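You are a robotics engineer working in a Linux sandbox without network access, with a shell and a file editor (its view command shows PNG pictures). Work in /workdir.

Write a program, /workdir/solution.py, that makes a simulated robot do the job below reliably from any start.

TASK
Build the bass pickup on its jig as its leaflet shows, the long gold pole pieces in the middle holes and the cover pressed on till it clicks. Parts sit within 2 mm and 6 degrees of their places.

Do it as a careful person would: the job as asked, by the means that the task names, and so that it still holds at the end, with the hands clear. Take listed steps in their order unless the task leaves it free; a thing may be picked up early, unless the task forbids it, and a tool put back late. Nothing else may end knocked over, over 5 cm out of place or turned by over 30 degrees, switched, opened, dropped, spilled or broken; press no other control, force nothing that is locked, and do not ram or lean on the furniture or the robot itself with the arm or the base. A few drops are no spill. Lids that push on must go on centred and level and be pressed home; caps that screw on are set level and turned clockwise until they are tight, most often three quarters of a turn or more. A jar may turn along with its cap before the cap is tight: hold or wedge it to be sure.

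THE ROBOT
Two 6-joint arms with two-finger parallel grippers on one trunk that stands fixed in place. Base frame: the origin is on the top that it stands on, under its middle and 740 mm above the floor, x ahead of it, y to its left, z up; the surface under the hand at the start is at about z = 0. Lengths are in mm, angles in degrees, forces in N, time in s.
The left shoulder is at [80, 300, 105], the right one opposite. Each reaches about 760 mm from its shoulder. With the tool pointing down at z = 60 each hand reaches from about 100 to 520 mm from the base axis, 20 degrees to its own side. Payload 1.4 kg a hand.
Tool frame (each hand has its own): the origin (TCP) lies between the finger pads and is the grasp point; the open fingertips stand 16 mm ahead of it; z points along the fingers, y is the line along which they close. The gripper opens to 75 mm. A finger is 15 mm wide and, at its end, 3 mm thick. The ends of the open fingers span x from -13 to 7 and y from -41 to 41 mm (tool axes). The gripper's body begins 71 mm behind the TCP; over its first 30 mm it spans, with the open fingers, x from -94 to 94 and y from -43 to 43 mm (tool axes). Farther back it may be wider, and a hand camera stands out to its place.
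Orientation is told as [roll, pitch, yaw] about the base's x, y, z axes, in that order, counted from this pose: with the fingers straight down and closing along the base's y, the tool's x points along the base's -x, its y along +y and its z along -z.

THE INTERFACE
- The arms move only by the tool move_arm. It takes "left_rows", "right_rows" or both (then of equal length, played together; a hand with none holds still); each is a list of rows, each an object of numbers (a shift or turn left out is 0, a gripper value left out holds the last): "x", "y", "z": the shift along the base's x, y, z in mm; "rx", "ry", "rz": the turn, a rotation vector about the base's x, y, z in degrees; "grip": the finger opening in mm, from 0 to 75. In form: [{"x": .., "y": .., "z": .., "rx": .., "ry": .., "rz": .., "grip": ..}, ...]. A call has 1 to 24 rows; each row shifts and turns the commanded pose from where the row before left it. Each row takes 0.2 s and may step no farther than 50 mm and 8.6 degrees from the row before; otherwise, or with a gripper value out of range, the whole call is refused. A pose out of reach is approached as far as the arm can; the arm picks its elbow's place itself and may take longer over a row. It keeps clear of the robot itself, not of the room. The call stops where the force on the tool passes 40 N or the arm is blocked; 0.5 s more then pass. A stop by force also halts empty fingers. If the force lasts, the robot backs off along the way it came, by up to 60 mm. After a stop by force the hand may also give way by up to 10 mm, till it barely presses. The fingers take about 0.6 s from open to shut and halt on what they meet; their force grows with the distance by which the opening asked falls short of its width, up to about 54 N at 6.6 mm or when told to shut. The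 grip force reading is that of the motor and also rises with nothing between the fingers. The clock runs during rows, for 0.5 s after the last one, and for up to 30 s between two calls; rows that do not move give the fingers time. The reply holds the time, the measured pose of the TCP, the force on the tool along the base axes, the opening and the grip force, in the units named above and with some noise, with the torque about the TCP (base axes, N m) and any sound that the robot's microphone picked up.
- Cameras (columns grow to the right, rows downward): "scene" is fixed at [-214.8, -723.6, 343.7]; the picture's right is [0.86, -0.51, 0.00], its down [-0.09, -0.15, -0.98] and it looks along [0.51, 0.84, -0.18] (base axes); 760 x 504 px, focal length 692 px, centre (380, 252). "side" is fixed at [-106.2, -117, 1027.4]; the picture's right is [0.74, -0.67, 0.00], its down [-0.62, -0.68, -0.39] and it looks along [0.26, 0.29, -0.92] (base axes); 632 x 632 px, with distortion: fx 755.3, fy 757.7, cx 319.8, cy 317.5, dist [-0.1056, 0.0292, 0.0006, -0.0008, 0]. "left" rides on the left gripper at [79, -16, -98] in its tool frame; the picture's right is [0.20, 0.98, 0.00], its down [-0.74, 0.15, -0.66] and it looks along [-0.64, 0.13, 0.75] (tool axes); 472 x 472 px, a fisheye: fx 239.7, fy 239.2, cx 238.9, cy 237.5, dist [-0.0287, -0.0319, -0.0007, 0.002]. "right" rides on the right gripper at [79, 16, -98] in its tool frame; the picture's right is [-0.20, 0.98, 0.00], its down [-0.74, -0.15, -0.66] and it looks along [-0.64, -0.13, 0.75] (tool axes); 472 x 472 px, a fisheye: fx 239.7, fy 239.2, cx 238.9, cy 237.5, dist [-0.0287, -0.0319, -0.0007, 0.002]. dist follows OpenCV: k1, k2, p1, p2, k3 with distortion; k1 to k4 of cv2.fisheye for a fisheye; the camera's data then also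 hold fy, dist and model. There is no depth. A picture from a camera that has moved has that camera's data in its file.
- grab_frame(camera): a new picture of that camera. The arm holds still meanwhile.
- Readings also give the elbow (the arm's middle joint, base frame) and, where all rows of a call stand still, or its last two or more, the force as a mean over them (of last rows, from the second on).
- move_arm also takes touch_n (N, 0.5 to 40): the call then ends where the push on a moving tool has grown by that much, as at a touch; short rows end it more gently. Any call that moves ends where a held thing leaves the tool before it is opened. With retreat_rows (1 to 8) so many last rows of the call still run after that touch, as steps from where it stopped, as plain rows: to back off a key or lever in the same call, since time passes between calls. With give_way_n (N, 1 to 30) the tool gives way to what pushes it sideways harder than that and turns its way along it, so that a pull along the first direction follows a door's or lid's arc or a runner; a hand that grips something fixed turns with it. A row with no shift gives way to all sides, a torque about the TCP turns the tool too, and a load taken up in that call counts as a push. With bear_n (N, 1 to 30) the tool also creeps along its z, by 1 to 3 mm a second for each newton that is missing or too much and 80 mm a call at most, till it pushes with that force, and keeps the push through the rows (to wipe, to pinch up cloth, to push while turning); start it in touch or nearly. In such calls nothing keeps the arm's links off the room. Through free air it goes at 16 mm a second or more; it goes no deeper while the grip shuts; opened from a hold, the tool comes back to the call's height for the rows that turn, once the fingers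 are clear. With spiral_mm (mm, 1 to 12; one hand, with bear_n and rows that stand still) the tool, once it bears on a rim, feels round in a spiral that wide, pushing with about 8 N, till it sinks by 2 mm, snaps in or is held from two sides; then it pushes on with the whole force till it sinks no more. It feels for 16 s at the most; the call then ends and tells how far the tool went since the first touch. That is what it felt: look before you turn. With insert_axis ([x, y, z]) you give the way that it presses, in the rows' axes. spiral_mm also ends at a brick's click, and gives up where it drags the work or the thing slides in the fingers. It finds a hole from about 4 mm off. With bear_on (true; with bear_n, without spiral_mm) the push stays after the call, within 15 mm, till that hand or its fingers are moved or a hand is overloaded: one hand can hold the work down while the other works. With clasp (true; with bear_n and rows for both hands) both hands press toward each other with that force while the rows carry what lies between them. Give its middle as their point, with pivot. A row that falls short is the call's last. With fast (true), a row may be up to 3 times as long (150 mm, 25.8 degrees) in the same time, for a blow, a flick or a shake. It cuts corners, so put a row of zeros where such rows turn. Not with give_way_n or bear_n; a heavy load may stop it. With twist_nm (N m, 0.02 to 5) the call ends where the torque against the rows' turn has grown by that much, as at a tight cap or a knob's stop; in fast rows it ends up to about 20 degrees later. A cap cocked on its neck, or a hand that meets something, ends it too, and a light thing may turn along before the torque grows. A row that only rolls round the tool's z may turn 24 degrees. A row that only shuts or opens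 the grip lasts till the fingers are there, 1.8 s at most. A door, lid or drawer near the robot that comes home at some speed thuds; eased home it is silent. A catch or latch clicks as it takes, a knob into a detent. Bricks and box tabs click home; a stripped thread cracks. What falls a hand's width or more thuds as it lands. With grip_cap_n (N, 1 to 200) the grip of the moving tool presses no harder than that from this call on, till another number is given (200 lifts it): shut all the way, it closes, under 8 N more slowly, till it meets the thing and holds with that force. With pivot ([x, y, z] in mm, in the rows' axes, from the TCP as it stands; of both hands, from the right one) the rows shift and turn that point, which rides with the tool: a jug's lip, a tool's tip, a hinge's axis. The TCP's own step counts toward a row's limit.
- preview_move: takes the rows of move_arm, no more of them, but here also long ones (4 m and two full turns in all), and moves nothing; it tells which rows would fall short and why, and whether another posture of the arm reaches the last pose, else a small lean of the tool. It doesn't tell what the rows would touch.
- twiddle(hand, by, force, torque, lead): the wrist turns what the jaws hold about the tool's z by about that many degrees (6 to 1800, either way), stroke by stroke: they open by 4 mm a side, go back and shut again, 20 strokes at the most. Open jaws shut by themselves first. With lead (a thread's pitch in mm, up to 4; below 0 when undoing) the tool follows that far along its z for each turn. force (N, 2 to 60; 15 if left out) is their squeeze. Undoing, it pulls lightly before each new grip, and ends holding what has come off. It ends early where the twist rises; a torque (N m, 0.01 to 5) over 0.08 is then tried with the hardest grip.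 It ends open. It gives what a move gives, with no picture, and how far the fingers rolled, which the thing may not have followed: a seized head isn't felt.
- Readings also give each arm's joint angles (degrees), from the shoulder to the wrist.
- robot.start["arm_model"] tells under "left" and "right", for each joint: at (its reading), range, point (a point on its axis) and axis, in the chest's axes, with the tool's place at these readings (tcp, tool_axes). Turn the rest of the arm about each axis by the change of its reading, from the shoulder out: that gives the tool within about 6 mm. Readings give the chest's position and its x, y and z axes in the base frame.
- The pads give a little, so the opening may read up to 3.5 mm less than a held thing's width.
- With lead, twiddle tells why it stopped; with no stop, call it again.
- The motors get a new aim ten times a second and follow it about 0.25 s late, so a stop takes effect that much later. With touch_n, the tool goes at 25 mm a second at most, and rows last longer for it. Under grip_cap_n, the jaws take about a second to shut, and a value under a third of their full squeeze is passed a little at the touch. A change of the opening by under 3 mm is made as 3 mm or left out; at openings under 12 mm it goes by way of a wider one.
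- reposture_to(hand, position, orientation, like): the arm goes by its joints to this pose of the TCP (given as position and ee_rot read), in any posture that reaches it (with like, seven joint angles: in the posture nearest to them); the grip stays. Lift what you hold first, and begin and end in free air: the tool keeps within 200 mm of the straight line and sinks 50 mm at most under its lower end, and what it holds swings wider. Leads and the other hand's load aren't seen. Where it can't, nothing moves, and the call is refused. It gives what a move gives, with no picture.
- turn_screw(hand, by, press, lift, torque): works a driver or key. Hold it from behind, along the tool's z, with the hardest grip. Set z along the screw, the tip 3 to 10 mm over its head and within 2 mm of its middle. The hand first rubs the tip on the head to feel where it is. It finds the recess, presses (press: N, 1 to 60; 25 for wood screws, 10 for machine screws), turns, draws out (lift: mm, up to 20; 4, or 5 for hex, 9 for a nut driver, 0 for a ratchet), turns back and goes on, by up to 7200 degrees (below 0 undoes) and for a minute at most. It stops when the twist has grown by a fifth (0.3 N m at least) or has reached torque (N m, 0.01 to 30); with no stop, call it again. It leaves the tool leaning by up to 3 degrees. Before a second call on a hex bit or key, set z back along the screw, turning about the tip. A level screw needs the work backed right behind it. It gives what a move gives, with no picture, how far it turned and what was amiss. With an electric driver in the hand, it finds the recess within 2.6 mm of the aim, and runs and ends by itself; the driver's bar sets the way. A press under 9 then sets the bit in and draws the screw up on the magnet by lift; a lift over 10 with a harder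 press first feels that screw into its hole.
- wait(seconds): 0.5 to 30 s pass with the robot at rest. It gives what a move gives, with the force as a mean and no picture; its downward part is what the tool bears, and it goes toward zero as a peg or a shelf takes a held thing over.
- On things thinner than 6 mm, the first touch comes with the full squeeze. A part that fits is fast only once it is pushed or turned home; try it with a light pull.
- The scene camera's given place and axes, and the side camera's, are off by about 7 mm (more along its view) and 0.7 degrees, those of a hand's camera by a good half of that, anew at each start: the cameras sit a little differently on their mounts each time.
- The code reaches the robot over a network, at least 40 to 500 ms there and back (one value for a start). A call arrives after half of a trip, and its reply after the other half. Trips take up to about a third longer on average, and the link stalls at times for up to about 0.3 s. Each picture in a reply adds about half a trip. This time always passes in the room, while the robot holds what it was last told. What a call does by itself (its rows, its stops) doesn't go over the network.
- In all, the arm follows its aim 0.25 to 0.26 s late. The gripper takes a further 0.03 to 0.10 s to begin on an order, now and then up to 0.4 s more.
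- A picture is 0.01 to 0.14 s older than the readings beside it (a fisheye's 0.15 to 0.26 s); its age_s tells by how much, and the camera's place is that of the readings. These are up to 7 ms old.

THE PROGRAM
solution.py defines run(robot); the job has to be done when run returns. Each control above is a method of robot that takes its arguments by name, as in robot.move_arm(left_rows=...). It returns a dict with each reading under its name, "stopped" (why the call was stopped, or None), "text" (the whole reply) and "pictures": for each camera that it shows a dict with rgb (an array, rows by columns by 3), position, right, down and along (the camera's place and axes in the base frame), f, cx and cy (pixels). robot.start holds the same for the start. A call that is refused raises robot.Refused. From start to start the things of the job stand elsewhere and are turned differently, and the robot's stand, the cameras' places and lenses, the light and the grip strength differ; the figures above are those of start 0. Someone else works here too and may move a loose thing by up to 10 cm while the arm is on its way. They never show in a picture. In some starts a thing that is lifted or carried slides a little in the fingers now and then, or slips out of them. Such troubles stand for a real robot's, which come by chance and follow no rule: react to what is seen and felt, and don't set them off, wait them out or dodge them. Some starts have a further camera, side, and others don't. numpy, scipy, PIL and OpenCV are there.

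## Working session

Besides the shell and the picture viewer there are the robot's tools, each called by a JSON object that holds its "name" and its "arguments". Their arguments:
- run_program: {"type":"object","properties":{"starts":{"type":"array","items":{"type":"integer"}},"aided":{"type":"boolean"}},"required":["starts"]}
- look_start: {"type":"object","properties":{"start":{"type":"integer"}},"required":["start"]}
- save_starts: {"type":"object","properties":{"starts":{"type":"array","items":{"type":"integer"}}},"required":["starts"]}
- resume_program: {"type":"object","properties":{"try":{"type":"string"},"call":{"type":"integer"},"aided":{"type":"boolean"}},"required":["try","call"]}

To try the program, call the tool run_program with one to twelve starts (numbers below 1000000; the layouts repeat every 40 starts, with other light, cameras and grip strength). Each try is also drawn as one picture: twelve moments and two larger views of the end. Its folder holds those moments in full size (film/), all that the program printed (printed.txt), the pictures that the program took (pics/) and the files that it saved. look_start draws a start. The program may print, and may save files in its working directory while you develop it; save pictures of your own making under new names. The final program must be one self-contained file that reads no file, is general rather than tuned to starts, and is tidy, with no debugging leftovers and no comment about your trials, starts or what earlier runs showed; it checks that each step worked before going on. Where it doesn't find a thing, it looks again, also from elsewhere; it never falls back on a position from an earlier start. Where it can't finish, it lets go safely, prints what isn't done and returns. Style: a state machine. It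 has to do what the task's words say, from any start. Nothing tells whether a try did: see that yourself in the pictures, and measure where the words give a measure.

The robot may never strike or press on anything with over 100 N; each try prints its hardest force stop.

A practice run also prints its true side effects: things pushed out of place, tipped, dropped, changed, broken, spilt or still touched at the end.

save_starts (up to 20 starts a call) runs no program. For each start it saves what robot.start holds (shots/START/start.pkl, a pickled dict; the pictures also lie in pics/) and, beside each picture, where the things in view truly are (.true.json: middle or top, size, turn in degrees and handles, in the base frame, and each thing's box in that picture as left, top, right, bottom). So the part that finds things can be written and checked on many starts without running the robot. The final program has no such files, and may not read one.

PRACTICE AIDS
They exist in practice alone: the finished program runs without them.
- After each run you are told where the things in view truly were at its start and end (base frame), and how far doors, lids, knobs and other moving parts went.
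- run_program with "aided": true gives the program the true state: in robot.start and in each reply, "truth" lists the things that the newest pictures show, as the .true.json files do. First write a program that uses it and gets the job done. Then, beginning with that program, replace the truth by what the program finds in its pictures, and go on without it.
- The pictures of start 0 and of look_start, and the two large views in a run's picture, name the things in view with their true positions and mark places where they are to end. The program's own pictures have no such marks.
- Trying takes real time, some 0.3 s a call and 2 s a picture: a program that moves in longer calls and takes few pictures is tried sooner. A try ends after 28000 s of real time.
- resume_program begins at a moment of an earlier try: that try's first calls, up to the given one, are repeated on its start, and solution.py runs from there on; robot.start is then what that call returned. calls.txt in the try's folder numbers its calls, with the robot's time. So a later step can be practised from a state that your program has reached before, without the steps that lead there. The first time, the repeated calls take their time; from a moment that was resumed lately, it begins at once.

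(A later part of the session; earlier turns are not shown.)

```bash
cd /workdir && cat src/a_geometry.py src/b_shapes.py src/c_vision.py
```

```text
"""Builds the bass pickup on its jig with the left arm and its hand camera.

Order of the leaflet: baseplate, cream coil (far side), black coil (near side), four short
silver poles (outer holes), four long gold poles (middle holes), cover pressed till it clicks.

The arm's readings are too coarse for these fits, so every fine move is steered by a picture
that shows both the part and its goal. Lengths are in mm, angles in degrees, poses are 4 x 4.
"""
import itertools
import re
from collections import namedtuple
from functools import cached_property, lru_cache

import cv2
import numpy as np
from numpy.linalg import inv, norm
from scipy.spatial import ConvexHull
from scipy.spatial.transform import Rotation

# ------------------------------------------------------------------------------- geometry


def frame(position=(0, 0, 0), rotation=np.eye(3)):
    pose = np.eye(4)
    pose[:3, :3], pose[:3, 3] = rotation, position
    return pose


def shift(x=0, y=0, z=0):
    return frame((x, y, z))


def turn(axis, degrees):
    i, j = {'x': (1, 2), 'y': (2, 0), 'z': (0, 1)}[axis]
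    c, s = np.cos(np.radians(degrees)), np.sin(np.radians(degrees))
    pose = np.eye(4)
    pose[i, i], pose[i, j], pose[j, i], pose[j, j] = c, -s, s, c
    return pose


def twist(v):
    """The pose for a shift v[:3] and a rotation vector v[3:]."""
    return frame(v[:3], cv2.Rodrigues(np.radians(np.array(v[3:], float)))[0])


def untwist(pose):
    return np.r_[pose[:3, 3], Rotation.from_matrix(pose[:3, :3]).as_rotvec(degrees=True)]


def apply(pose, points):
    return np.asarray(points, float) @ pose[:3, :3].T + pose[:3, 3]


def unit(v):
    return v / (norm(v, axis=-1, keepdims=True) + 1e-12)


def tilt_of(pose):
    return np.degrees(np.arccos(np.clip(pose[2, 2], -1, 1)))


def yaw_of(pose):
    return np.degrees(np.arctan2(pose[1, 0], pose[0, 0]))


def levelled(pose):
    return shift(*pose[:3, 3]) @ turn('z', yaw_of(pose))


def nearest_half_turn(pose, like):
    """Of the two equal poses of a symmetric thing, the one that is turned as `like` is."""
    return pose if pose[:3, 0] @ like[:3, 0] >= 0 else pose @ turn('z', 180)


# --------------------------------------------------------------------------------- shapes


class Shape:
    """What a rigid thing shows to a camera, and the room it takes.

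    edges: points with their tangents; solids: convex bodies as planes; posts: round bodies
    (foot, top, radius), whose outline depends on the eye; spots: (colour, points on a face).
    """

    def __init__(self, edges=np.zeros((0, 6)), solids=(), posts=(), spots=()):
        self.edges, self.solids = edges, list(solids)
        self.posts, self.spots = list(posts), list(spots)

    def __add__(self, other):
        return Shape(np.vstack([self.edges, other.edges]), self.solids + other.solids,
                     self.posts + other.posts, self.spots + other.spots)

    def at(self, pose):
        return Shape(np.c_[apply(pose, self.edges[:, :3]), self.edges[:, 3:] @ pose[:3, :3].T],
                     [planes @ inv(pose) for planes in self.solids],
                     [(apply(pose, a), apply(pose, b), r) for a, b, r in self.posts],
                     [(colour, apply(pose, points)) for colour, points in self.spots])

    def outline(self, eye):
        found = [self.edges]
        for foot, top, radius in self.posts:
            if norm(eye - foot) < norm(eye - top):
                foot, top = top, foot
            side = unit(np.cross(top - foot, eye - top))
            near = unit(np.cross(side, top - foot))
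            found += [line(foot + s * radius * side, top + s * radius * side, 2, 0.5) for s in (-1, 1)]
            a = np.radians(np.linspace(-70, 70, 3 + int(1.5 * radius)))[:, None]
            spoke, tangent = np.cos(a) * near + np.sin(a) * side, np.cos(a) * side - np.sin(a) * near
            found += [np.c_[foot + radius * spoke, tangent], np.c_[top - radius * spoke, tangent]]
        return np.vstack(found)


def total(shapes):
    return sum(shapes, Shape())


def line(a, b, step=3.5, margin=1.5):
    a, b = np.array(a, float), np.array(b, float)
    length, tangent = norm(b - a), unit(b - a)
    along = np.linspace(margin, length - margin, max(2, round((length - 2 * margin) / step) + 1))
    return np.c_[a + along[:, None] * tangent, np.tile(tangent, (len(along), 1))]


def arc(x, y, z, radius, start=0, sweep=360):
    count = max(1, round(sweep / 360 * (6 + 1.7 * radius)))
    a = np.radians(start + sweep * (np.arange(count) + 0.5) / count)
    c, s = np.cos(a), np.sin(a)
    return np.c_[x + radius * c, y + radius * s, z + 0 * a, -s, c, 0 * a]


def hull(points):
    return np.unique(ConvexHull(points).equations.round(4), axis=0)


def rounded(length, width, corner):
    """The corners of a polygon that follows a rectangle with round corners."""
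    a = np.radians([q * 90 + k for q in range(4) for k in (0, 30, 60, 90)])
    centres = np.repeat([(1, 1), (-1, 1), (-1, -1), (1, -1)], 4, 0) * [length / 2 - corner, width / 2 - corner]
    return centres + corner * np.c_[np.cos(a), np.sin(a)]


def prism(polygon, bottom, top):
    return hull([(x, y, z) for x, y in polygon for z in (bottom, top)])


def slab(length, width, bottom, top, corner=0.0, shows_foot=True):
    x, y, edges = length / 2 - corner, width / 2 - corner, []
    for z in (bottom, top) if shows_foot else (top,):
        for s in (-1, 1):
            edges.append(line((-x, s * width / 2, z), (x, s * width / 2, z)))
            if y > 2:
                edges.append(line((s * length / 2, -y, z), (s * length / 2, y, z)))
        if corner > 0:
            edges += [arc(sx * x, sy * y, z, corner, 90 * q, 90)
                      for q, (sx, sy) in enumerate([(1, 1), (-1, 1), (-1, -1), (1, -1)])]
    return Shape(np.vstack(edges), [prism(rounded(length, width, corner), bottom, top)])


def rings(centres, z, radius):
    return Shape(np.vstack([arc(x, y, z, radius) for x, y in centres]))


def post(x, y, bottom, top, radius):
    return Shape(solids=[prism(rounded(2 * radius, 2 * radius, radius) + (x, y), bottom, top)],
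                 posts=[(np.array([x, y, bottom], float), np.array([x, y, top], float), radius)])


def paint(colour, xs, ys, z):
    return Shape(spots=[(colour, np.array([(x, y, z) for x in xs for y in ys], float))])


def grid(xs, ys):
    return list(itertools.product(xs, ys))


HOLES = (-28.5, -9.5, 9.5, 28.5)
ROW, PIN = 12.0, 39.5
PLATE_THICKNESS, COIL_HEIGHT, COVER_HEIGHT, JIG_HEIGHT = 2.7, 16.0, 19.0, 28.1
POLE_RADIUS, POLE_CHAMFER, POLE_LENGTH = 4.75, 0.9, {'silver': 20.0, 'gold': 22.0}
RACK_SLOTS, RACK_FLOOR = grid((-60, -20, 20, 60), (-21, 21)), 6.0


def plate_shape():
    body = slab(100, 54.2, 0, PLATE_THICKNESS, 4.3, shows_foot=False)
    ears = slab(124, 15.9, 0, PLATE_THICKNESS, 6.2, shows_foot=False)
    body.edges = body.edges[np.abs(body.edges[:, 1]) > 10]
    ears.edges = ears.edges[np.abs(ears.edges[:, 0]) > 52]
    return (body + ears + rings(grid((-56, 56), [0]), PLATE_THICKNESS, 2.4)
            + total(post(x, y, PLATE_THICKNESS, 11.9, 1.8) for x, y in grid((-PIN, PIN), (-ROW, ROW)))
            + paint('brass', range(-45, 46, 15), (-22, 0, 22), PLATE_THICKNESS))


def coil_shape(colour):
    return (slab(92, 23, 0, COIL_HEIGHT, 11.5, shows_foot=colour == 'black') + rings(grid(HOLES, [0]), COIL_HEIGHT, 4.9)
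            + rings(grid((-PIN, PIN), [0]), COIL_HEIGHT, 2.1)
            + paint(colour, (-36, -19, 0, 19, 36), (-6, 6), COIL_HEIGHT))


def pole_shape(metal):
    top = POLE_LENGTH[metal]
    return post(0, 0, POLE_CHAMFER, top - POLE_CHAMFER, POLE_RADIUS) + rings([(0, 0)], top - 0.3, 4.3)


def rack_shape(metals):
    """The rack with the poles that `metals` names for its slots."""
    return (slab(155, 75, 0, 12) + paint('wood', range(-70, 71, 20), (-32, 0, 32), 12)
            + total(pole_shape(metal).at(shift(x, y, RACK_FLOOR)) if metal else rings([(x, y)], 12, 5.2)
                    for (x, y), metal in zip(RACK_SLOTS, metals)))


JIG = (slab(159.2, 89, 0.2, 13.3) + slab(127.5, 37.5, 13.3, JIG_HEIGHT) + rings(grid((-70, 70), (-35, 35)), 15.8, 2.75)
       + paint('brown', range(-48, 49, 16), (-12, 12), JIG_HEIGHT) + paint('wood', range(-60, 61, 20), (-39, 39), 13.3))
COVER = (slab(98, 52.3, 0, COVER_HEIGHT, 3.2) + rings(grid(HOLES, (-ROW, ROW)), COVER_HEIGHT, 5.5)
         + paint('blue', (-42, -19, 0, 19, 42), (-21, 0, 21), COVER_HEIGHT))

Kind = namedtuple('Kind', 'shape colour size corner face')
KINDS = {
    'jig': Kind(JIG, 'brown', (128, 38), 0, JIG_HEIGHT),
    'baseplate': Kind(plate_shape(), 'brass', (106, 54), 10, 14),
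    'cream coil': Kind(coil_shape('cream'), 'cream', (92, 23), 11.5, COIL_HEIGHT),
    'black coil': Kind(coil_shape('black'), 'black', (92, 23), 11.5, COIL_HEIGHT),
    'rack': Kind(rack_shape(()), 'wood', (155, 75), 0, 12),
    'cover': Kind(COVER, 'blue', (98, 52), 3.5, COVER_HEIGHT),
}

FINGER_TIP = 16.0
FINGER_CORNERS = np.array([(7.5, 0, 16), (7.5, 3, 16), (-4, 0, 16), (-4, 3, 16), (6, 26, -49), (9, 4, -62),
                           (6, 26, -71), (-92, 4, -71), (-92, 8, -71)], float)
FINGER_OUTLINE = np.array([[(7.5, 1, 16), (7.5, 2, 16)], [(7.8, 3.25, 13), (7.5, 7.1, -8)],
                           [(7.3, 9.8, -16), (6.3, 22.4, -44)], [(5.3, 0.05, 16), (-1.7, 0.05, 16)],
                           [(-8.7, -0.15, 11), (-43.7, 2.35, -24)]])
PALM = hull(list(itertools.product((-94, 16), (-66, 66), (-64, -130))))


def both_fingers(points, opening):
    return [(points + (0, opening / 2, 0)) * (1, side, 1) for side in (-1, 1)]


@lru_cache(64)
def hand_solids(opening):
    return Shape(solids=[hull(corners) for corners in both_fingers(FINGER_CORNERS, opening)] + [PALM])


OPEN_FINGERS = Shape(np.vstack([line(a, b, min(3, norm(b - a) / 3), 0)
                                for finger in both_fingers(FINGER_OUTLINE, 75) for a, b in finger]))


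def hidden(points, eye, solids, margin=0.0):
    """Which points have a solid, grown by `margin`, between them and the eye."""
    result = np.zeros(len(points), bool)
    rays = points - eye
    last = 1 - 0.5 / norm(rays, axis=1)
    for planes in solids:
        rate = rays @ planes[:, :3].T + 1e-9
        cross = -(planes[:, :3] @ eye + planes[:, 3] - margin) / rate
        enter = np.where(rate < 0, cross, 0).max(1)
        result |= enter < np.minimum(np.where(rate > 0, cross, 1).min(1), last)
    return result


def depth_in(points, solids):
    """How deep each point lies in the nearest solid; negative outside."""
    return np.max([-(points @ p[:, :3].T + p[:, 3]).max(1) for p in solids], axis=0)


# --------------------------------------------------------------------------------- vision

# Ranges of (log green/red, log green/blue, log green), each counted from the green table top.
COLOURS = {
    'cream': ((-0.37, -0.12), (-0.10, 0.20), (-0.1, 9)),
    'black': ((-0.42, -0.09), (-0.36, 0.02), (-9, -0.15)),
    'blue': ((-0.18, 9), (-9, -0.36), (-9, 9)),
    'wood': ((-0.60, -0.30), (0.08, 0.46), (-1.1, 9)),
    'brown': ((-0.95, -0.48), (-0.10, 0.32), (-1.4, 0.3)),
    'brass': ((-0.70, -0.08), (0.42, 9), (-1.2, 9)),
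    'table': ((-0.09, 0.09), (-0.11, 0.11), (-9, 9)),
}
DIRECTIONS = 8


class Sighting(namedtuple('Sighting', 'pose support colour seen doubt')):
    """A fitted pose; the shares of its edges found, of its colour matched and of it in view; its covariance."""

    @property
    def quality(self):
        return self.support * min(1, self.colour + 0.3) * min(1, self.seen + 0.5)


class View:
    """One fisheye picture, with the pose of the hand and of the camera in the room."""

    def __init__(self, picture, joints, hand, mount, opening, table_tone):
        self.image = picture['rgb'].astype(np.float32)
        self.focal = np.array([picture['f'], picture['fy']])
        self.centre = np.array([picture['cx'], picture['cy']])
        self.lens = picture['dist']
        self.joints, self.hand, self.mount = joints, hand, mount
        self.fingers = hand_solids(round(opening, 1))
        logs = np.log(cv2.GaussianBlur(self.image, (0, 0), 0.8) + 6)
        tone = np.dstack([logs[..., 1] - logs[..., 0], logs[..., 1] - logs[..., 2], logs[..., 1]])
        green = tone[:300][(tone[:300] > (0.04, 0.05, np.log(45))).all(2)]
        enough = table_tone is None or len(green) > 8000
        self.table_tone = np.median(green, axis=0) if enough else table_tone
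        self.tone = tone - self.table_tone
        self.cache = {}

    @property
    def camera(self):
        return self.hand @ self.mount

    @property
    def eye(self):
        return self.camera[:3, 3]

    def project(self, points):
        p = apply(inv(self.camera), points)
        radius = np.hypot(p[..., 0], p[..., 1]) + 1e-9
        angle = np.minimum(np.arctan2(radius, p[..., 2]), 1.4)
        bent = angle * np.polyval([*self.lens[::-1], 1], angle ** 2)
        return p[..., :2] * (bent / radius)[..., None] * self.focal + self.centre

    def shows(self, points, blockers=(), margin=1.5):
        """Which points lie in the picture, clear of the fingers and of the blocking solids."""
        pixels = self.project(points)
        inside = ((norm(pixels - self.centre, axis=1) < 240) & (pixels.min(1) > 3)
                  & (pixels.max(1) < len(self.image) - 4))
        solids = self.fingers.at(self.hand).solids + list(blockers)
        return inside & ~hidden(points, self.eye, solids, margin)

    def likeness(self, colour):
        """How well each pixel fits a colour, from 0 to 1."""
        if colour not in self.cache:
            low, high = np.array(COLOURS[colour], np.float32).T
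            inside = np.minimum(self.tone - low, high - self.tone) / np.float32([0.08, 0.1, 0.25])
            self.cache[colour] = np.clip(inside.min(2) + 0.5, 0, 1).astype(np.float32)
        return self.cache[colour]

    def edge_maps(self, blur):
        """How much of an edge lies at each pixel, for each direction of its normal."""
        if blur not in self.cache:
            if blur == 0:
                soft = np.sqrt(cv2.GaussianBlur(self.image, (0, 0), 1) + 10)
                gx, gy = (cv2.Sobel(soft, -1, *order, scale=1 / 8) for order in ((1, 0), (0, 1)))
                xx, xy, yy = (gx * gx).sum(2), (gx * gy).sum(2), (gy * gy).sum(2)
                scale = 1 / (xx + yy + 0.04)
                doubled = np.arange(DIRECTIONS) * 2 * np.pi / DIRECTIONS
                maps = [np.maximum(float(np.cos(a)) * (xx - yy) + float(np.sin(a)) * 2 * xy, 0) * scale
                        for a in doubled]
            else:
                maps = [cv2.GaussianBlur(m, (0, 0), blur) for m in self.edge_maps(0)]
            self.cache[blur] = np.array(maps)
        return self.cache[blur]

    @cached_property
    def light(self):
        """The picture in linear light, where blur doesn't shift an edge."""
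        return cv2.GaussianBlur(self.image ** 2, (0, 0), 0.6)

    def nearest_edges(self, pixels, normals, reach):
        """How far along its normal each pixel has a clear edge, and whether it has one."""
        steps = np.arange(-reach - 1, reach + 1.01, 0.5)
        across = normals[:, ::-1] * (-1, 1)
        profile = sum(sample(self.light, (pixels + side * across)[:, None] + steps[:, None] * normals[:, None],
                             cv2.INTER_CUBIC) for side in (-0.8, 0, 0.8)) / 3
        level = np.sqrt(np.abs(profile.mean(1, keepdims=True)) + 100)
        slope = norm((profile[:, 2:] - profile[:, :-2]) / (2 * level), axis=2)
        peak = (slope[:, 1:-1] >= slope[:, 2:]) & (slope[:, 1:-1] >= slope[:, :-2])
        merit = peak * np.sqrt(slope[:, 1:-1]) * np.exp(-0.7 * (steps[2:-2] / reach) ** 2)
        best, rows = merit.argmax(1) + 1, np.arange(len(pixels))
        before, top, after = (slope[rows, best + k] for k in (-1, 0, 1))
        offset = steps[best + 1] + 0.25 * (before - after) / np.minimum(before - 2 * top + after, -1e-6)
        clear = (merit.max(1) > 0) & (top > 1.5 + 0.026 * level.mean((1, 2)))
        return np.where(clear, offset, 0), clear


def sample(image, pixels, how=cv2.INTER_LINEAR):
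    pixels = np.asarray(pixels, np.float32)
    return cv2.remap(image, pixels[..., 0], pixels[..., 1], how)


def visible_parts(view, shape, pose, blockers):
    """The edges and spots of a shape that the camera sees, and their share of what faces it."""
    eye = apply(inv(pose), view.eye)
    edges = shape.outline(eye)
    edges = edges[~hidden(edges[:, :3], eye, shape.solids, -0.15)]
    shown = view.shows(apply(pose, edges[:, :3]), blockers)
    spots = [(colour, points[view.shows(apply(pose, points), blockers) & ~hidden(points, eye, shape.solids, -0.15)])
             for colour, points in shape.spots]
    return edges[shown], [s for s in spots if len(s[1])], shown.mean()


def image_edges(view, pose, edges):
    pixels = view.project(apply(pose, edges[:, :3]))
    tangents = unit(view.project(apply(pose, edges[:, :3] + 0.2 * edges[:, 3:])) - pixels)
    return pixels, tangents[:, ::-1] * (-1, 1)


def image_motion(view, pose, points):
    """The points' pixels, and how they move with each of the pose's six freedoms."""
    pixels = view.project(apply(pose, points))
    moved = [view.project(apply(pose @ twist(step), points)) for step in 0.01 * np.eye(6)]
    return pixels, (np.stack(moved, axis=-1) - pixels[..., None]) / 0.01


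def lock_on(view, shape, guess, scatter, blockers):
    """A coarse search around a guess: tries many poses and narrows in on the best."""
    chance, pose, prior, last = np.random.default_rng(0), guess, inv(scatter), len(view.image) - 1
    for _ in range(9):
        edges, spots, _ = visible_parts(view, shape, pose, blockers)
        if len(edges) < 12:
            break
        edges = edges[::1 + len(edges) // 150]
        normals = image_edges(view, pose, edges)[1]
        bins = np.rint(np.arctan2(normals[:, 1], normals[:, 0]) / np.pi * DIRECTIONS).astype(int) % DIRECTIONS
        pixels, motion = image_motion(view, pose, np.vstack([edges[:, :3]] + [s[1] for s in spots]))
        tries = chance.multivariate_normal(np.zeros(6), scatter, 900, method='cholesky')
        moves = (tries @ motion.reshape(-1, 6).T).reshape(len(tries), -1, 2)
        wander = moves.std(0).mean()
        if wander < 0.8:
            break
        u, v = np.clip(np.rint(pixels + moves), 0, last).astype(int).transpose(2, 0, 1)
        maps = view.edge_maps(3 if wander > 6 else 1.5 if wander > 2.5 else 0)
        merit = maps[bins, v[:, :len(edges)], u[:, :len(edges)]].mean(1)
        first = len(edges)
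        for colour, points in spots:
            own = slice(first, first + len(points))
            merit += 0.25 * view.likeness(colour)[v[:, own], u[:, own]].sum(1) / (u.shape[1] - len(edges))
            first += len(points)
        strayed = untwist(inv(guess) @ pose) + tries
        merit -= 0.003 * (strayed @ prior * strayed).sum(1)
        best = tries[np.argsort(-merit)[:25]]
        pose, scatter = pose @ twist(best.mean(0)), 0.9 * np.cov(best.T) + 0.1 * scatter
    return pose


def fit(view, shape, guess, spread, blockers=(), depth=0.0):
    """Fits a shape's edges to the picture.

    `spread` tells how unsure the guess is in its six freedoms, `depth` how much more along the sight line.
    """
    along = np.r_[depth * unit(apply(inv(guess), view.eye)), 0, 0, 0]
    scatter = np.diag(np.square(spread)) + np.outer(along, along)
    pose, prior = lock_on(view, shape, guess, scatter, blockers), inv(scatter)
    for reach in (3, 2.5, 2, 1.5):
        edges, spots, seen = visible_parts(view, shape, pose, blockers)
        if len(edges) < 12:
            return Sighting(guess, 0, 0, 0, scatter)
        pixels, normals = image_edges(view, pose, edges)
        offsets, clear = view.nearest_edges(pixels, normals, reach)
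        gaps = pixels[None] - pixels[:, None]
        beside = np.abs((gaps * normals[:, None]).sum(2))
        crowded = ((beside > 0.8) & (beside < 3) & (norm(gaps, axis=2) < 4.5)
                   & (np.abs(normals @ normals.T) > 0.96)).any(1)
        trust = np.where(crowded, 0.2, 1.0)
        rates = (image_motion(view, pose, edges[:, :3])[1] * normals[..., None]).sum(1)
        strayed, step = untwist(inv(guess) @ pose), np.zeros(6)
        for _ in range(5):
            weights = trust * clear / (1 + ((offsets - rates @ step) / (reach / 4)) ** 2)
            doubt = inv(rates.T @ (rates * weights[:, None]) + prior)
            step = doubt @ (rates.T @ (weights * offsets) - prior @ strayed)
        pose = pose @ twist(step)
    support = np.average(clear & (np.abs(offsets - rates @ step) < 0.7), weights=trust)
    matches = [sample(view.likeness(colour), view.project(apply(pose, points))[None])[0] for colour, points in spots]
    return Sighting(pose, support, np.concatenate(matches).mean() if matches else 1.0, seen, doubt)


MAP_STEP, MAP_TURNS = 2.5, range(0, 180, 9)


@lru_cache(None)
def templates(name):
    """A thing's top face from above at each turn: plus inside, minus in a band around it."""
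    kind, result = KINDS[name], []
    half = int((np.hypot(*kind.size) / 2 + 9) / MAP_STEP)
    for yaw in MAP_TURNS:
        masks = []
        for grow in (-2, 4, 16):
            polygon = rounded(kind.size[0] + grow, kind.size[1] + grow, max(0, kind.corner + grow / 2))
            polygon = polygon @ turn('z', yaw)[:2, :2].T / MAP_STEP + half - 0.5 / 16
            mask = np.zeros((2 * half + 1, 2 * half + 1), np.float32)
            masks.append(cv2.fillConvexPoly(mask, np.rint(polygon * 16).astype(np.int32), 1, shift=4))
        band = masks[2] - masks[1]
        result.append(masks[0] / masks[0].sum() - band / band.sum())
    return result


def candidates(view, name, count=3):
    """Level poses at which the colour of a thing forms its outline on the table."""
    kind, axis = KINDS[name], np.arange(-380, 380, MAP_STEP)
    middle = view.eye[:2] + 120 * view.camera[:2, 2]
    x, y = np.meshgrid(axis + middle[0], axis + middle[1])
    points = np.dstack([x, y, np.full_like(x, kind.face)])
    coarse = points[::2, ::2]
    shown = view.shows(coarse.reshape(-1, 3)).reshape(coarse.shape[:2]).repeat(2, 0).repeat(2, 1)
    shown &= norm(points[..., :2] - view.eye[:2], axis=2) < 2.4 * view.eye[2]
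    evidence = np.where(shown, sample(view.likeness(kind.colour), view.project(points)), 0.2)
    scores = np.array([cv2.filter2D(evidence.astype(np.float32), -1, t) for t in templates(name)])
    best, found = scores.max(0), []
    while len(found) < count and best.max() > 0.25:
        at = np.unravel_index(best.argmax(), best.shape)
        found.append(shift(x[at], y[at]) @ turn('z', MAP_TURNS[scores[:, at[0], at[1]].argmax()]))
        best[np.hypot(x - x[at], y - y[at]) < 35] = 0
    return found
```

```bash
cd /workdir && cat src/d_kinematics.py src/e_arm.py dev/debug.py dev/lib.py build.py lg.sh v.py; ls runs | tail -20
```

```text
# ----------------------------------------------------------------------------- kinematics

ARM_BASE = np.array([60.0, 300.0, 105.0])
UPPER_ARM, FOREARM, WRIST_LINK, TOOL = 264.0, (-60.0, 0, 245.0), 74.0, (44.0, 0, 166.3)
LOWEST = np.array([-148, -88, 2, -88, 2, -118.0])
HIGHEST = np.array([173, 118, 175, 88, 178, 118.0])
TOOL_DOWN = turn('y', 180)


def forward(q):
    return (shift(*ARM_BASE) @ turn('z', -q[0]) @ shift(20) @ turn('y', q[1]) @ shift(z=UPPER_ARM)
            @ turn('y', q[2]) @ shift(*FOREARM) @ turn('y', q[3]) @ shift(z=WRIST_LINK)
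            @ turn('x', 90 - q[4]) @ turn('z', -q[5]) @ shift(*TOOL))


def polar(q):
    """The joints with the forearm's reach and height and the tool's pitch in place of joints 2 to 4."""
    reach, _, height = apply(turn('y', q[1]) @ shift(z=UPPER_ARM) @ turn('y', q[2]), FOREARM)
    return np.array([q[0], reach, height, q[1] + q[2] + q[3], q[4], q[5]])


def bend(reach, height):
    """Shoulder and elbow angles that bring the forearm's end to a place in the arm's plane."""
    length = norm(FOREARM)
    elbow = np.arccos(np.clip((reach ** 2 + height ** 2 - UPPER_ARM ** 2 - length ** 2)
                              / (2 * UPPER_ARM * length), -1, 1))
    shoulder = np.arctan2(reach, height) - np.arctan2(length * np.sin(elbow), UPPER_ARM + length * np.cos(elbow))
    return np.degrees([shoulder, elbow + np.arctan2(-FOREARM[0], FOREARM[2])])


def inverse(pose):
    wrist = apply(pose, np.negative(TOOL)) - ARM_BASE
    heading = np.degrees(np.arctan2(wrist[1], wrist[0]))
    heading -= 360 * (heading > 167)
    pitch, roll, spin = Rotation.from_matrix((turn('z', -heading) @ pose)[:3, :3]).as_euler('YXZ', degrees=True)
    pitch %= 360
    shoulder, elbow = bend(np.hypot(*wrist[:2]) - 20 - WRIST_LINK * np.sin(np.radians(pitch)),
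                           wrist[2] - WRIST_LINK * np.cos(np.radians(pitch)))
    return np.array([-heading, shoulder, elbow, pitch - shoulder - elbow, 90 - roll, -spin])


def joint_room(q):
    """Degrees left to the nearest joint limit, counting a nearly straight elbow as one."""
    return min((q - LOWEST).min(), (HIGHEST - q).min(), q[2] - 20)


# ------------------------------------------------------------------------------------ arm


class Blocked(Exception):
    """A move ended early."""


class Arm:
    """The left arm, driven by its joints.

    Each joint trails its command by its friction. Fine moves therefore always arrive at a steady
    pace from the side on which a descent runs. Each such arrival also tells where the command stands.
    """

    WAY = np.array([1, 1, 1, -1, 1, 1.0])
    LIFTING = np.array([0, 1, 1, 1, 0, 0], bool)

    def __init__(self, robot):
        self.robot, self.heard_click = robot, False
        self.read(robot.start)
        self.command, self.arrivals = self.joints, 0

    def read(self, reply):
        turned = Rotation.from_euler('xyz', reply['left_ee_rot'], degrees=True).as_matrix()
        self.joints = inverse(frame(reply['left_position'], turned) @ TOOL_DOWN)
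        self.opening, self.support = max(0.0, reply['left_grip_width']), reply['left_force'][2]

    def friction(self, joints):
        return self.WAY * (0.4, 0.1 + 0.004 * polar(joints)[1], 1.0, 1.2, 1.17, 0.8)

    def send(self, rows):
        reply = self.robot.move_arm(left_rows=rows)
        self.read(reply)
        self.heard_click |= bool(re.search(r'heard:.*(snap|click)', reply['text']))
        if reply['stopped']:
            self.command, self.arrivals = self.joints, 0
            raise Blocked(reply['stopped'])

    def follow(self, legs, rest=1, grip=None):
        """Runs the command through legs, each a set of joint angles and the longest step toward it."""
        rows, start = [], self.command
        for goal, step in legs:
            goal = np.clip(goal, LOWEST + 0.3, HIGHEST - 0.3)
            marks = [forward(start + t * (goal - start)) for t in np.linspace(0, 1, 6)]
            sizes = np.array([norm(untwist(inv(a) @ b).reshape(2, 3), axis=1) for a, b in zip(marks, marks[1:])])
            count = max(1, int(np.ceil(5 * (sizes / (step, 7.5)).max())))
            poses = [forward(start + t * (goal - start)) for t in np.linspace(0, 1, count + 1)]
            for a, b in zip(poses, poses[1:]):
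                change = np.r_[(b - a)[:3, 3], untwist(b @ inv(a))[3:]]
                rows.append(dict(zip(('x', 'y', 'z', 'rx', 'ry', 'rz'), change.tolist())))
            start = goal
        rows += [{'x': 0} for _ in range(rest)]
        if grip is not None:
            rows[0]['grip'] = float(grip)
        for first in range(0, len(rows), 24):
            self.send(rows[first:first + 24])
        self.command = start

    def grip(self, opening):
        self.send([{'grip': float(opening)}, {'x': 0}])

    def arrive(self, joints, via=(), grip=None):
        """Comes to rest at these joint angles, from a little above, ready to descend."""
        goal = joints + self.friction(joints)
        back = goal - 2 * self.friction(joints) - 0.9 * self.WAY
        self.follow([*via, (back, 16), (back, 16), (goal, 4)], rest=2, grip=grip)
        self.arrivals = 1 if via else self.arrivals + 1
        self.command = goal + (self.joints - joints) / np.clip(self.arrivals - 1, 1, 2.5)

    def descend(self, change, step=3.0):
        """Goes on from an arrival by a change of the joints, without turning any of them back."""
        self.follow([(self.command + change, step)], rest=2)

    def ascend(self, change, step):
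        """Rises by a change of the joints, first taking up the slack of those that lift."""
        start = np.where(self.LIFTING, self.joints - self.friction(self.joints), self.command)
        self.follow([(start, 15), (start + change, step)])

    def route(self, goal):
        """Legs to other joint angles: nearly straight, but around the arm's own base."""
        first, last, legs = polar(self.joints), polar(goal), []
        sweep = np.radians(np.clip(abs(last[0] - first[0]), 1, 170))
        for t in np.linspace(0, 1, 3 + int(sweep * 5))[1:-1]:
            base, reach, height, pitch, roll, spin = first + t * (last - first)
            chord = np.sin(sweep) / (np.sin((1 - t) * sweep) / first[1] + np.sin(t * sweep) / last[1])
            shoulder, elbow = bend(max(chord, min(reach, 165)), height)
            legs.append((np.array([base, shoulder, elbow, min(pitch - shoulder - elbow, 86), roll, spin]), 40))
        return legs




# ---- development hooks
import pickle, sys, time, traceback
np.set_printoptions(precision=2, suppress=True, linewidth=200, floatmode='fixed', sign=' ')
LOG, CALLS, OUT = [], [0], open('log.txt', 'w')
def dbg(*a): print(*a, file=OUT); OUT.flush()
def _show(T): return np.r_[T[:3, 3], Rotation.from_matrix(T[:3, :3]).as_euler('xyz', degrees=True)]
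class Spy:
    def __init__(s, r): s.r = r; s.start = r.start; s.Refused = r.Refused; s.t = 0
    def __getattr__(s, n):
        def call(**k):
            o = getattr(s.r, n)(**k); CALLS[0] += 1; s.t = o.get('time_s', s.t)
            if n not in ('grab_frame', 'preview_move'):
                extra = [l for l in o['text'].split('\n') if not l.startswith(('left_', 'right_', 'chest', 'time_s', 'left joints', 'right joints', 'left_joint', 'right_joint'))]
                dbg('   #%d t%.0f %s n%d %s' % (CALLS[0], s.t, n[:4], len(k.get('left_rows', ())), {a: b for a, b in k.items() if 'rows' not in a or a == 'retreat_rows'} or ''), o['left_position'], 'F', o['left_force'], 'g', o['left_grip_width'], o['left_gripper_force'], o['stopped'] or '', ' | '.join(extra)[:300])
                if 'truth' in o: LOG.append(('truth', CALLS[0], o['truth']))
            elif n == 'preview_move': dbg('   #%d preview' % CALLS[0], o['text'][:300])
            elif 'truth' in o: LOG.append(('truth', CALLS[0], o['truth']))
            return o
        return call
_look = Sight.look
def look(self):
    v = _look(self); v.number = CALLS[0]
    LOG.append(('view', v.number, v.joints, v.hand, v.mount, self.arm.opening, v.table_tone)); return v
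Sight.look = look
_fit, DEPTH = fit, [0]
def fit(view, shape, guess, spread, blockers=(), depth=0.0):
    r = _fit(view, shape, guess, spread, blockers, depth); who = sys._getframe(1).f_code.co_name
    if who != 'detect':
        LOG.append(('fit', view.number, who, view.hand, view.mount, shape.__dict__, guess, spread, list(blockers), depth, tuple(r)))
        dbg('     fit@%d %s d' % (view.number, who), untwist(inv(guess) @ r.pose), 'sup %.2f col %.2f seen %.2f' % tuple(r[1:4]))
    return r
_detect = Sight.detect
def detect(self, view, name, *a, **k):
    r = _detect(self, view, name, *a, **k)
    if r: dbg('     detect@%d %s' % (view.number, name), _show(r.pose), 'sup %.2f col %.2f seen %.2f d%d' % (*r[1:4], norm(r.pose[:3, 3] - view.eye)))
    return r
Sight.detect = detect
_arrive = Arm.arrive
def arrive(self, joints, *a, **k):
    try: _arrive(self, joints, *a, **k)
    finally: dbg('     arrive q', joints.round(), 'miss', self.joints - joints)
Arm.arrive = arrive
def _tracer(frame_, event, arg):
    if frame_.f_code.co_filename != run.__code__.co_filename or not frame_.f_code.co_qualname.startswith('Job.') or '<' in frame_.f_code.co_qualname: return None
    last = {}
    def local(f, ev, a):
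        for k in ('error', 'best', 'level', 'verdict'):
            v = f.f_locals.get(k)
            if v is not None and last.get(k) is not v and (k != 'best' or ev == 'return'):
                last[k] = v; dbg('    >%s %s' % (f.f_code.co_name, k), v if k != 'best' else (round(float(v[0]), 1), _show(v[1])))
        return local
    return local
def _state(name):
    f = getattr(Job, name)
    def g(self):
        dbg('STATE', name, len(self.built), 'off', self.sight.state[:6]); return f(self)
    g.__name__ = name; setattr(Job, name, g)
import inspect as _inspect
_src = _inspect.getsource(Job) if False else None
_retry = Job.retry
def retry(self, state, trouble):
    dbg('RETRY', len(self.built), trouble); RET.append('%d:%s' % (len(self.built), trouble[4:60])); return _retry(self, state, trouble)
Job.retry = retry; RET = []
for _n in STATE_NAMES: _state(_n)
def run(robot):
    spy = Spy(robot); job = Job(spy); t0 = time.time()
    if 'hook' in globals(): hook(job, spy)
    sys.settrace(_tracer)
    try: job.run()
    except Exception: dbg(traceback.format_exc()); print(traceback.format_exc()[-400:])
    finally:
        sys.settrace(None); pickle.dump(LOG, open('log.pkl', 'wb')); print('built', len(job.built), 'calls', CALLS[0], 'sim %.0f real %.0f' % (spy.t, time.time() - t0), 'click', job.arm.heard_click, RET[:6])
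import glob,pickle,json,time,sys,os
for _f in sorted(glob.glob('/workdir/src/[a-y]_*.py')): exec(compile(open(_f).read(),_f,'exec'))
np.set_printoptions(precision=2,suppress=True,linewidth=190,floatmode='fixed',sign=' ')
def campose(p): return frame(p['position'],Rotation.from_matrix(np.array([p['right'],p['down'],p['along']]).T).as_matrix())
M0=frame((79.4,-16.4,-97.7),Rotation.from_euler('xyz',[-41.05,0,78.3],degrees=True).as_matrix())
def show(T): return np.r_[T[:3,3],Rotation.from_matrix(T[:3,:3]).as_euler('xyz',degrees=True)]
def tile(ims,out='/workdir/pics/a.png',cols=3):
    h=max(i.shape[0] for i in ims); w=max(i.shape[1] for i in ims); M=np.zeros((h*((len(ims)+cols-1)//cols),w*min(cols,len(ims)),3),np.uint8)
    for k,i in enumerate(ims): M[h*(k//cols):,w*(k%cols):][:i.shape[0],:i.shape[1]]=i
    cv2.imwrite(out,M[...,::-1])
def draw(v,items,sc=3,box=None,pad=14,gamma=1,text=None):
    P=[]
    for it in items:
        shape,pose=it[:2]; e=visible_parts(v,shape,pose,it[2] if len(it)>2 else ())[0]
        if len(e)==0: continue
        px,n=image_edges(v,pose,e); off,ok=v.nearest_edges(px,n,1.5); P.append((px,ok&(abs(off)<.7)))
    if box is None:
        A=np.vstack([p for p,o in P]); box=np.r_[np.maximum(A.min(0)-pad,0),np.minimum(A.max(0)+pad,472)].astype(int)
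    im=(255*(v.image[box[1]:box[3],box[0]:box[2]]/255)**gamma).astype(np.uint8)
    im=cv2.resize(im,None,fx=sc,fy=sc,interpolation=cv2.INTER_CUBIC)
    for px,ok in P:
        for p,o in zip((px-box[:2]+.5)*sc-.5,ok): cv2.circle(im,(int(round(p[0])),int(round(p[1]))),1,(0,255,255) if o else (255,0,255),-1)
    if text: cv2.putText(im,text,(3,14),0,.5,(255,255,0),1)
    return im
def truth(s):
    th={}
    for f in glob.glob(f'/workdir/shots/{s%40}/pics/*.true.json'):
        for t in json.load(open(f))['things']: th[t['name'] if 'pole' not in t['name'] else (t['name'],tuple(t['centre']))]=t
    return th
def loadrun(run):
    d=glob.glob(f'/workdir/runs/*{run}')[-1] if not run.startswith('/') else run
    return d,pickle.load(open(d+'/log.pkl','rb'))
def getview(d,L,n):
    V=[e for e in L if e[0]=='view']; k=[e[1] for e in V].index(n); e=V[k]; F=sorted(glob.glob(f'{d}/pics/*_left.png'),key=lambda f:int(f.split('/')[-1].split('_')[0])); f=F[len(F)-len(V)+k][:-4]
    p=json.load(open(f+'.json')); p['rgb']=cv2.imread(f+'.png')[...,::-1].copy()
    v=View(p,e[2],e[3],e[4],e[5],e[6]); v.number=n; return v
def mkshape(dd): s=Shape(); s.__dict__.update(dd); return s
def fitsof(L,n): return [e for e in L if e[0]=='fit' and e[1]==n]

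if os.path.exists('/workdir/pics/a.png'): os.remove('/workdir/pics/a.png')

CAMERA_MOUNT=M0
import glob,sys,re
src=''.join(open(f).read() for f in sorted(glob.glob('/workdir/src/*.py')))
if 'final' not in sys.argv:
    body=src[src.index('-- states\n'):]; body=body[:re.search(r'\n\S',body).start()]
    names=re.findall(r'\n    def (\w+)\(self\):',body)
    src+=f'\nSTATE_NAMES={names}\n'+open('/workdir/dev/debug.py').read()
    for a in sys.argv[1:]: src+='\n'+open(a).read()
compile(src,'solution.py','exec'); open('/workdir/solution.py','w').write(src); print(len(src.split('\n')),'lines')
#!/bin/bash
# lg.sh run from to [pattern] : compact log between call numbers
awk -v a=$2 -v b=$3 '/^   #/{n=substr($1,2)+0} /@[0-9]+/{match($0,/@[0-9]+/); n=substr($0,RSTART+1,RLENGTH-1)+0} n>=a&&n<=b' runs/*$1/log.txt | sed -E 's/ off \[.*//; s/ +/ /g; s/\[ /[/g; s/ lag \[.*//; s/\.00//g' | grep -E "${4:-.}" | cut -c1-170
# usage: v.py run n n n ... [s=scale] [raw] [box=a,b,c,d] [c=cols] [g=gamma]; run:n also allowed
exec(open('/workdir/dev/lib.py').read())
o=dict(a.split('=') for a in sys.argv[2:] if '=' in a); ims=[]; C={}
for a in sys.argv[2:]:
    if '=' in a or a=='raw': continue
    run,n=a.split(':') if ':' in a else (sys.argv[1],a); n=int(n)
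    if run not in C: C[run]=loadrun(run)
    d,L=C[run]; v=getview(d,L,n); items=[]
    for e in fitsof(L,n):
        X=v.hand@inv(e[3]); items.append((mkshape(e[5]),X@e[10][0],Shape(solids=e[8]).at(X).solids))
    box=np.array([int(x) for x in o.get('box','70,30,400,330').split(',')])
    ims.append(draw(v,[] if 'raw' in sys.argv else items,float(o.get('s',1.75)),box,gamma=float(o.get('g',.8)),text=f'{run}:{n}'))
tile(ims,cols=int(o.get('c',3)))
006_start39
006_start6
007_start34
008_start1
008_start13
009_start1
010_start1
011_start1
011_start13
012_start1
012_start13
013_start1
013_start13
014_start1
015_start1
015_start2
015_start3
015_start4
015_start5
015_start6
```

```bash
cd /workdir && for s in 2 3 4 6; do echo == $s; grep -nE "RETRY" runs/015_start$s/log.txt; tail -14 runs/015_start$s/log.txt | cut -c1-190; done; echo == 5; grep -E "RETRY|STATE inspect|detect.*rack" runs/015_start5/log.txt | cut -c1-150 | tail -30
```

```text
== 2
252:RETRY 3 the silver pole did not go in
398:RETRY 5 the silver pole was not seen on its seat
    >insert error [ 0.24  0.01  5.98  0.24  0.01  5.98]
STATE release 5 off [-0.11  0.16  1.02  5.06 -0.54 -0.45]
   #164 t300 move n2  [249.0, 456.4, 68.1] F [-0.8, 0.4, 3.9] g 18.0 0.2  
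STATE check 5 off [-0.11  0.16  1.02  5.06 -0.54 -0.45]
   #165 t302 move n6  [247.2, 454.8, 93.8] F [-0.8, 0.2, -3.6] g 18.0 0.0  
   #166 t303 move n2  [247.0, 455.0, 94.1] F [0.0, 0.3, -3.7] g 75.1 0.0  
     fit@167 sight_jig d [ 0.45 -0.32  1.62 -0.17  0.12  0.10] sup 0.90 col 0.95 seen 0.91
     fit@167 sight_jig d [ 0.01 -0.00 -0.00  0.00  0.00 -0.04] sup 0.87 col 1.00 seen 0.90
     fit@167 <genexpr> d [-0.00 -0.02 -1.33  0.01  0.01  0.00] sup 0.44 col 1.00 seen 1.00
     fit@167 <genexpr> d [ 0.02  0.00 -0.20  0.00  0.01 -0.00] sup 0.20 col 1.00 seen 1.00
    >check error [-0.00 -0.02 -1.33 -0.00 -0.02 -1.33]
RETRY 5 the silver pole was not seen on its seat
STATE lose 5 off [-0.11  0.23  1.10  4.91 -0.56 -0.47]
STATE give_up 5 off [-0.11  0.23  1.10  4.91 -0.56 -0.47]
== 3
274:RETRY 3 the silver pole did not go in
370:RETRY 4 the silver pole was not seen on its seat
    >insert error [ 0.15 -0.02  5.80  0.15 -0.02  5.80]
STATE release 4 off [-0.02  0.04 -0.41 -0.26  2.07  2.89]
   #146 t306 move n2  [266.5, 82.7, 64.7] F [1.2, 1.3, 2.8] g 18.7 0.1  
STATE check 4 off [-0.02  0.04 -0.41 -0.26  2.07  2.89]
   #147 t308 move n6  [264.9, 83.9, 89.0] F [-0.2, 0.7, -4.9] g 18.7 0.0  
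   #148 t310 move n2  [264.9, 84.7, 88.7] F [0.0, -0.1, 0.5] g 75.1 0.2  
     fit@149 sight_jig d [-0.13  0.19  0.42 -0.05  0.10  0.12] sup 0.91 col 0.96 seen 0.98
     fit@149 sight_jig d [-0.03 -0.00  0.00  0.00  0.00 -0.01] sup 0.99 col 0.88 seen 0.64
     fit@149 <genexpr> d [ 0.00  0.03  2.76 -0.01 -0.00  0.00] sup 0.39 col 1.00 seen 1.00
     fit@149 <genexpr> d [ 0.03  0.01  0.12  0.00  0.01  0.00] sup 0.30 col 1.00 seen 1.00
    >check error [ 0.00  0.03  2.76  0.00  0.03  2.76]
RETRY 4 the silver pole was not seen on its seat
STATE lose 4 off [-0.01  0.05 -0.38 -0.30  2.06  2.89]
STATE give_up 4 off [-0.01  0.05 -0.38 -0.30  2.06  2.89]
== 4
336:RETRY 4 the silver pole was not seen on its seat
    >insert error [-0.13 -0.16  5.40 -0.13 -0.16  5.40]
STATE release 4 off [ 0.02  0.74 -0.25  1.79  0.66  2.12]
   #134 t253 move n2  [268.8, 72.4, 66.2] F [1.0, 0.0, 2.2] g 17.9 0.0  
STATE check 4 off [ 0.02  0.74 -0.25  1.79  0.66  2.12]
   #135 t254 move n6  [268.2, 73.8, 93.3] F [0.8, 0.0, -3.6] g 17.9 0.1  
   #136 t256 move n2  [267.7, 74.7, 94.9] F [0.0, 1.3, -3.2] g 74.9 0.1  
     fit@137 sight_jig d [-1.17  0.50  1.33 -0.32  0.01  0.06] sup 0.89 col 0.82 seen 0.97
     fit@137 sight_jig d [-0.04 -0.03 -0.00  0.00  0.00 -0.08] sup 1.00 col 0.83 seen 0.66
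     fit@137 <genexpr> d [-0.01 -0.02 -0.77  0.01 -0.00 -0.00] sup 0.44 col 1.00 seen 1.00
     fit@137 <genexpr> d [-0.01 -0.01 -0.56  0.00 -0.01 -0.00] sup 0.43 col 1.00 seen 1.00
    >check error [-0.01 -0.02 -0.77 -0.01 -0.02 -0.77]
RETRY 4 the silver pole was not seen on its seat
STATE lose 4 off [ 0.03  0.79 -0.19  1.64  0.65  2.15]
STATE give_up 4 off [ 0.03  0.79 -0.19  1.64  0.65  2.15]
== 6
58:RETRY 0 the fingers missed the baseplate
419:RETRY 5 the silver pole was not seen on its seat
    >insert error [ 0.51 -0.17  5.80  0.51 -0.17  5.80]
STATE release 5 off [ 0.10  0.31 -0.16  0.25 -0.03  1.88]
   #167 t360 move n2  [249.3, 135.3, 65.5] F [1.1, 0.2, 3.5] g 18.0 0.2  
STATE check 5 off [ 0.10  0.31 -0.16  0.25 -0.03  1.88]
   #168 t362 move n6  [248.7, 136.2, 91.2] F [1.0, 0.5, -4.4] g 18.0 0.0  
   #169 t363 move n2  [248.6, 136.2, 91.5] F [1.2, 1.3, -4.5] g 75.0 0.0  
     fit@170 sight_jig d [-0.37  0.30  0.62  0.12  0.12  0.09] sup 0.91 col 0.92 seen 0.92
     fit@170 sight_jig d [-0.03 -0.09  0.00 -0.00 -0.00  0.09] sup 0.81 col 1.00 seen 0.92
     fit@170 <genexpr> d [ 0.00 -0.01 -1.33  0.01  0.00  0.00] sup 0.40 col 1.00 seen 1.00
     fit@170 <genexpr> d [ 0.01 -0.00 -0.14 -0.00  0.00 -0.00] sup 0.06 col 1.00 seen 1.00
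    >check error [ 0.00 -0.01 -1.33  0.00 -0.01 -1.33]
RETRY 5 the silver pole was not seen on its seat
STATE lose 5 off [ 0.10  0.33 -0.13  0.22 -0.06  1.87]
STATE give_up 5 off [ 0.10  0.33 -0.13  0.22 -0.06  1.87]
== 5
     detect@123 rack [262.39 -77.83  -0.35  -0.34  -0.46   8.98] sup 0.96 col 0.94 seen 0.83 d351
STATE inspect 3 off [ 0.05  0.12 -0.06 -0.63  0.96  4.08]
     detect@125 rack [262.44 -77.05   0.63  -0.01  -0.01   8.68] sup 0.97 col 0.96 seen 1.00 d211
     detect@128 rack [261.79 -78.98  -0.46  -0.44   0.01   8.63] sup 0.98 col 1.00 seen 1.00 d218
RETRY 3 the rack was not where it had been seen
     detect@132 rack [262.50 -77.37  -0.78  -0.14  -0.40   9.00] sup 0.97 col 0.94 seen 0.82 d351
STATE inspect 3 off [ 0.04  0.14 -0.10 -0.63  1.00  4.07]
     detect@134 rack [262.70 -77.49   0.55  -0.29   0.01   8.71] sup 0.96 col 0.95 seen 1.00 d212
     detect@137 rack [262.26 -78.68  -0.65  -0.32  -0.11   8.70] sup 0.95 col 0.98 seen 1.00 d218
RETRY 3 the rack was not where it had been seen
     detect@141 rack [263.37 -78.77  -0.42  -0.44  -0.58   9.06] sup 0.96 col 0.94 seen 0.85 d352
STATE inspect 3 off [ 0.04  0.19 -0.21 -0.59  0.97  4.09]
     detect@143 rack [262.56 -77.64   0.63  -0.13  -0.24   8.70] sup 0.98 col 0.95 seen 1.00 d212
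     detect@146 rack [261.91 -79.43  -0.60  -0.69   0.05   8.59] sup 0.98 col 0.98 seen 1.00 d217
RETRY 3 the rack was not where it had been seen
     detect@150 rack [262.62 -77.38  -0.11  -0.25  -0.18   8.77] sup 0.96 col 0.93 seen 0.83 d351
STATE inspect 3 off [ 0.04  0.23 -0.23 -0.52  0.98  4.10]
     detect@152 rack [262.25 -76.95   0.45  -0.19  -0.08   8.72] sup 0.98 col 0.96 seen 1.00 d216
     detect@155 rack [262.09 -79.06  -0.40  -0.21  -0.06   8.66] sup 0.98 col 0.98 seen 1.00 d217
RETRY 3 the rack was not where it had been seen
     detect@159 rack [262.95 -77.65  -0.70  -0.23  -0.37   8.98] sup 0.96 col 0.94 seen 0.86 d351
STATE inspect 3 off [ 0.04  0.25 -0.27 -0.51  0.99  4.09]
     detect@161 rack [262.40 -77.13   0.50  -0.15  -0.03   8.71] sup 0.96 col 0.96 seen 1.00 d213
     detect@164 rack [262.03 -78.88  -0.67  -0.47  -0.03   8.64] sup 0.98 col 0.99 seen 1.00 d216
RETRY 3 the rack was not where it had been seen
     detect@168 rack [263.41 -78.35  -0.39  -0.29  -0.54   9.07] sup 0.96 col 0.94 seen 0.87 d352
STATE inspect 3 off [ 0.04  0.29 -0.37 -0.48  0.95  4.11]
     detect@170 rack [262.21 -77.21   0.82   0.02   0.26   8.69] sup 0.97 col 0.96 seen 1.00 d212
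     detect@173 rack [262.48 -79.43  -0.66  -0.21  -0.04   8.63] sup 0.97 col 1.00 seen 1.00 d217
RETRY 3 the rack was not where it had been seen
```

```bash
cd /workdir && python v.py 015_start2 167 015_start3:149 015_start4:137 015_start6:170 015_start5:125 015_start5:128 raw box=100,60,380,300 s=2.1 && cp pics/a.png pics/b.png
```

```text
(no output)
```

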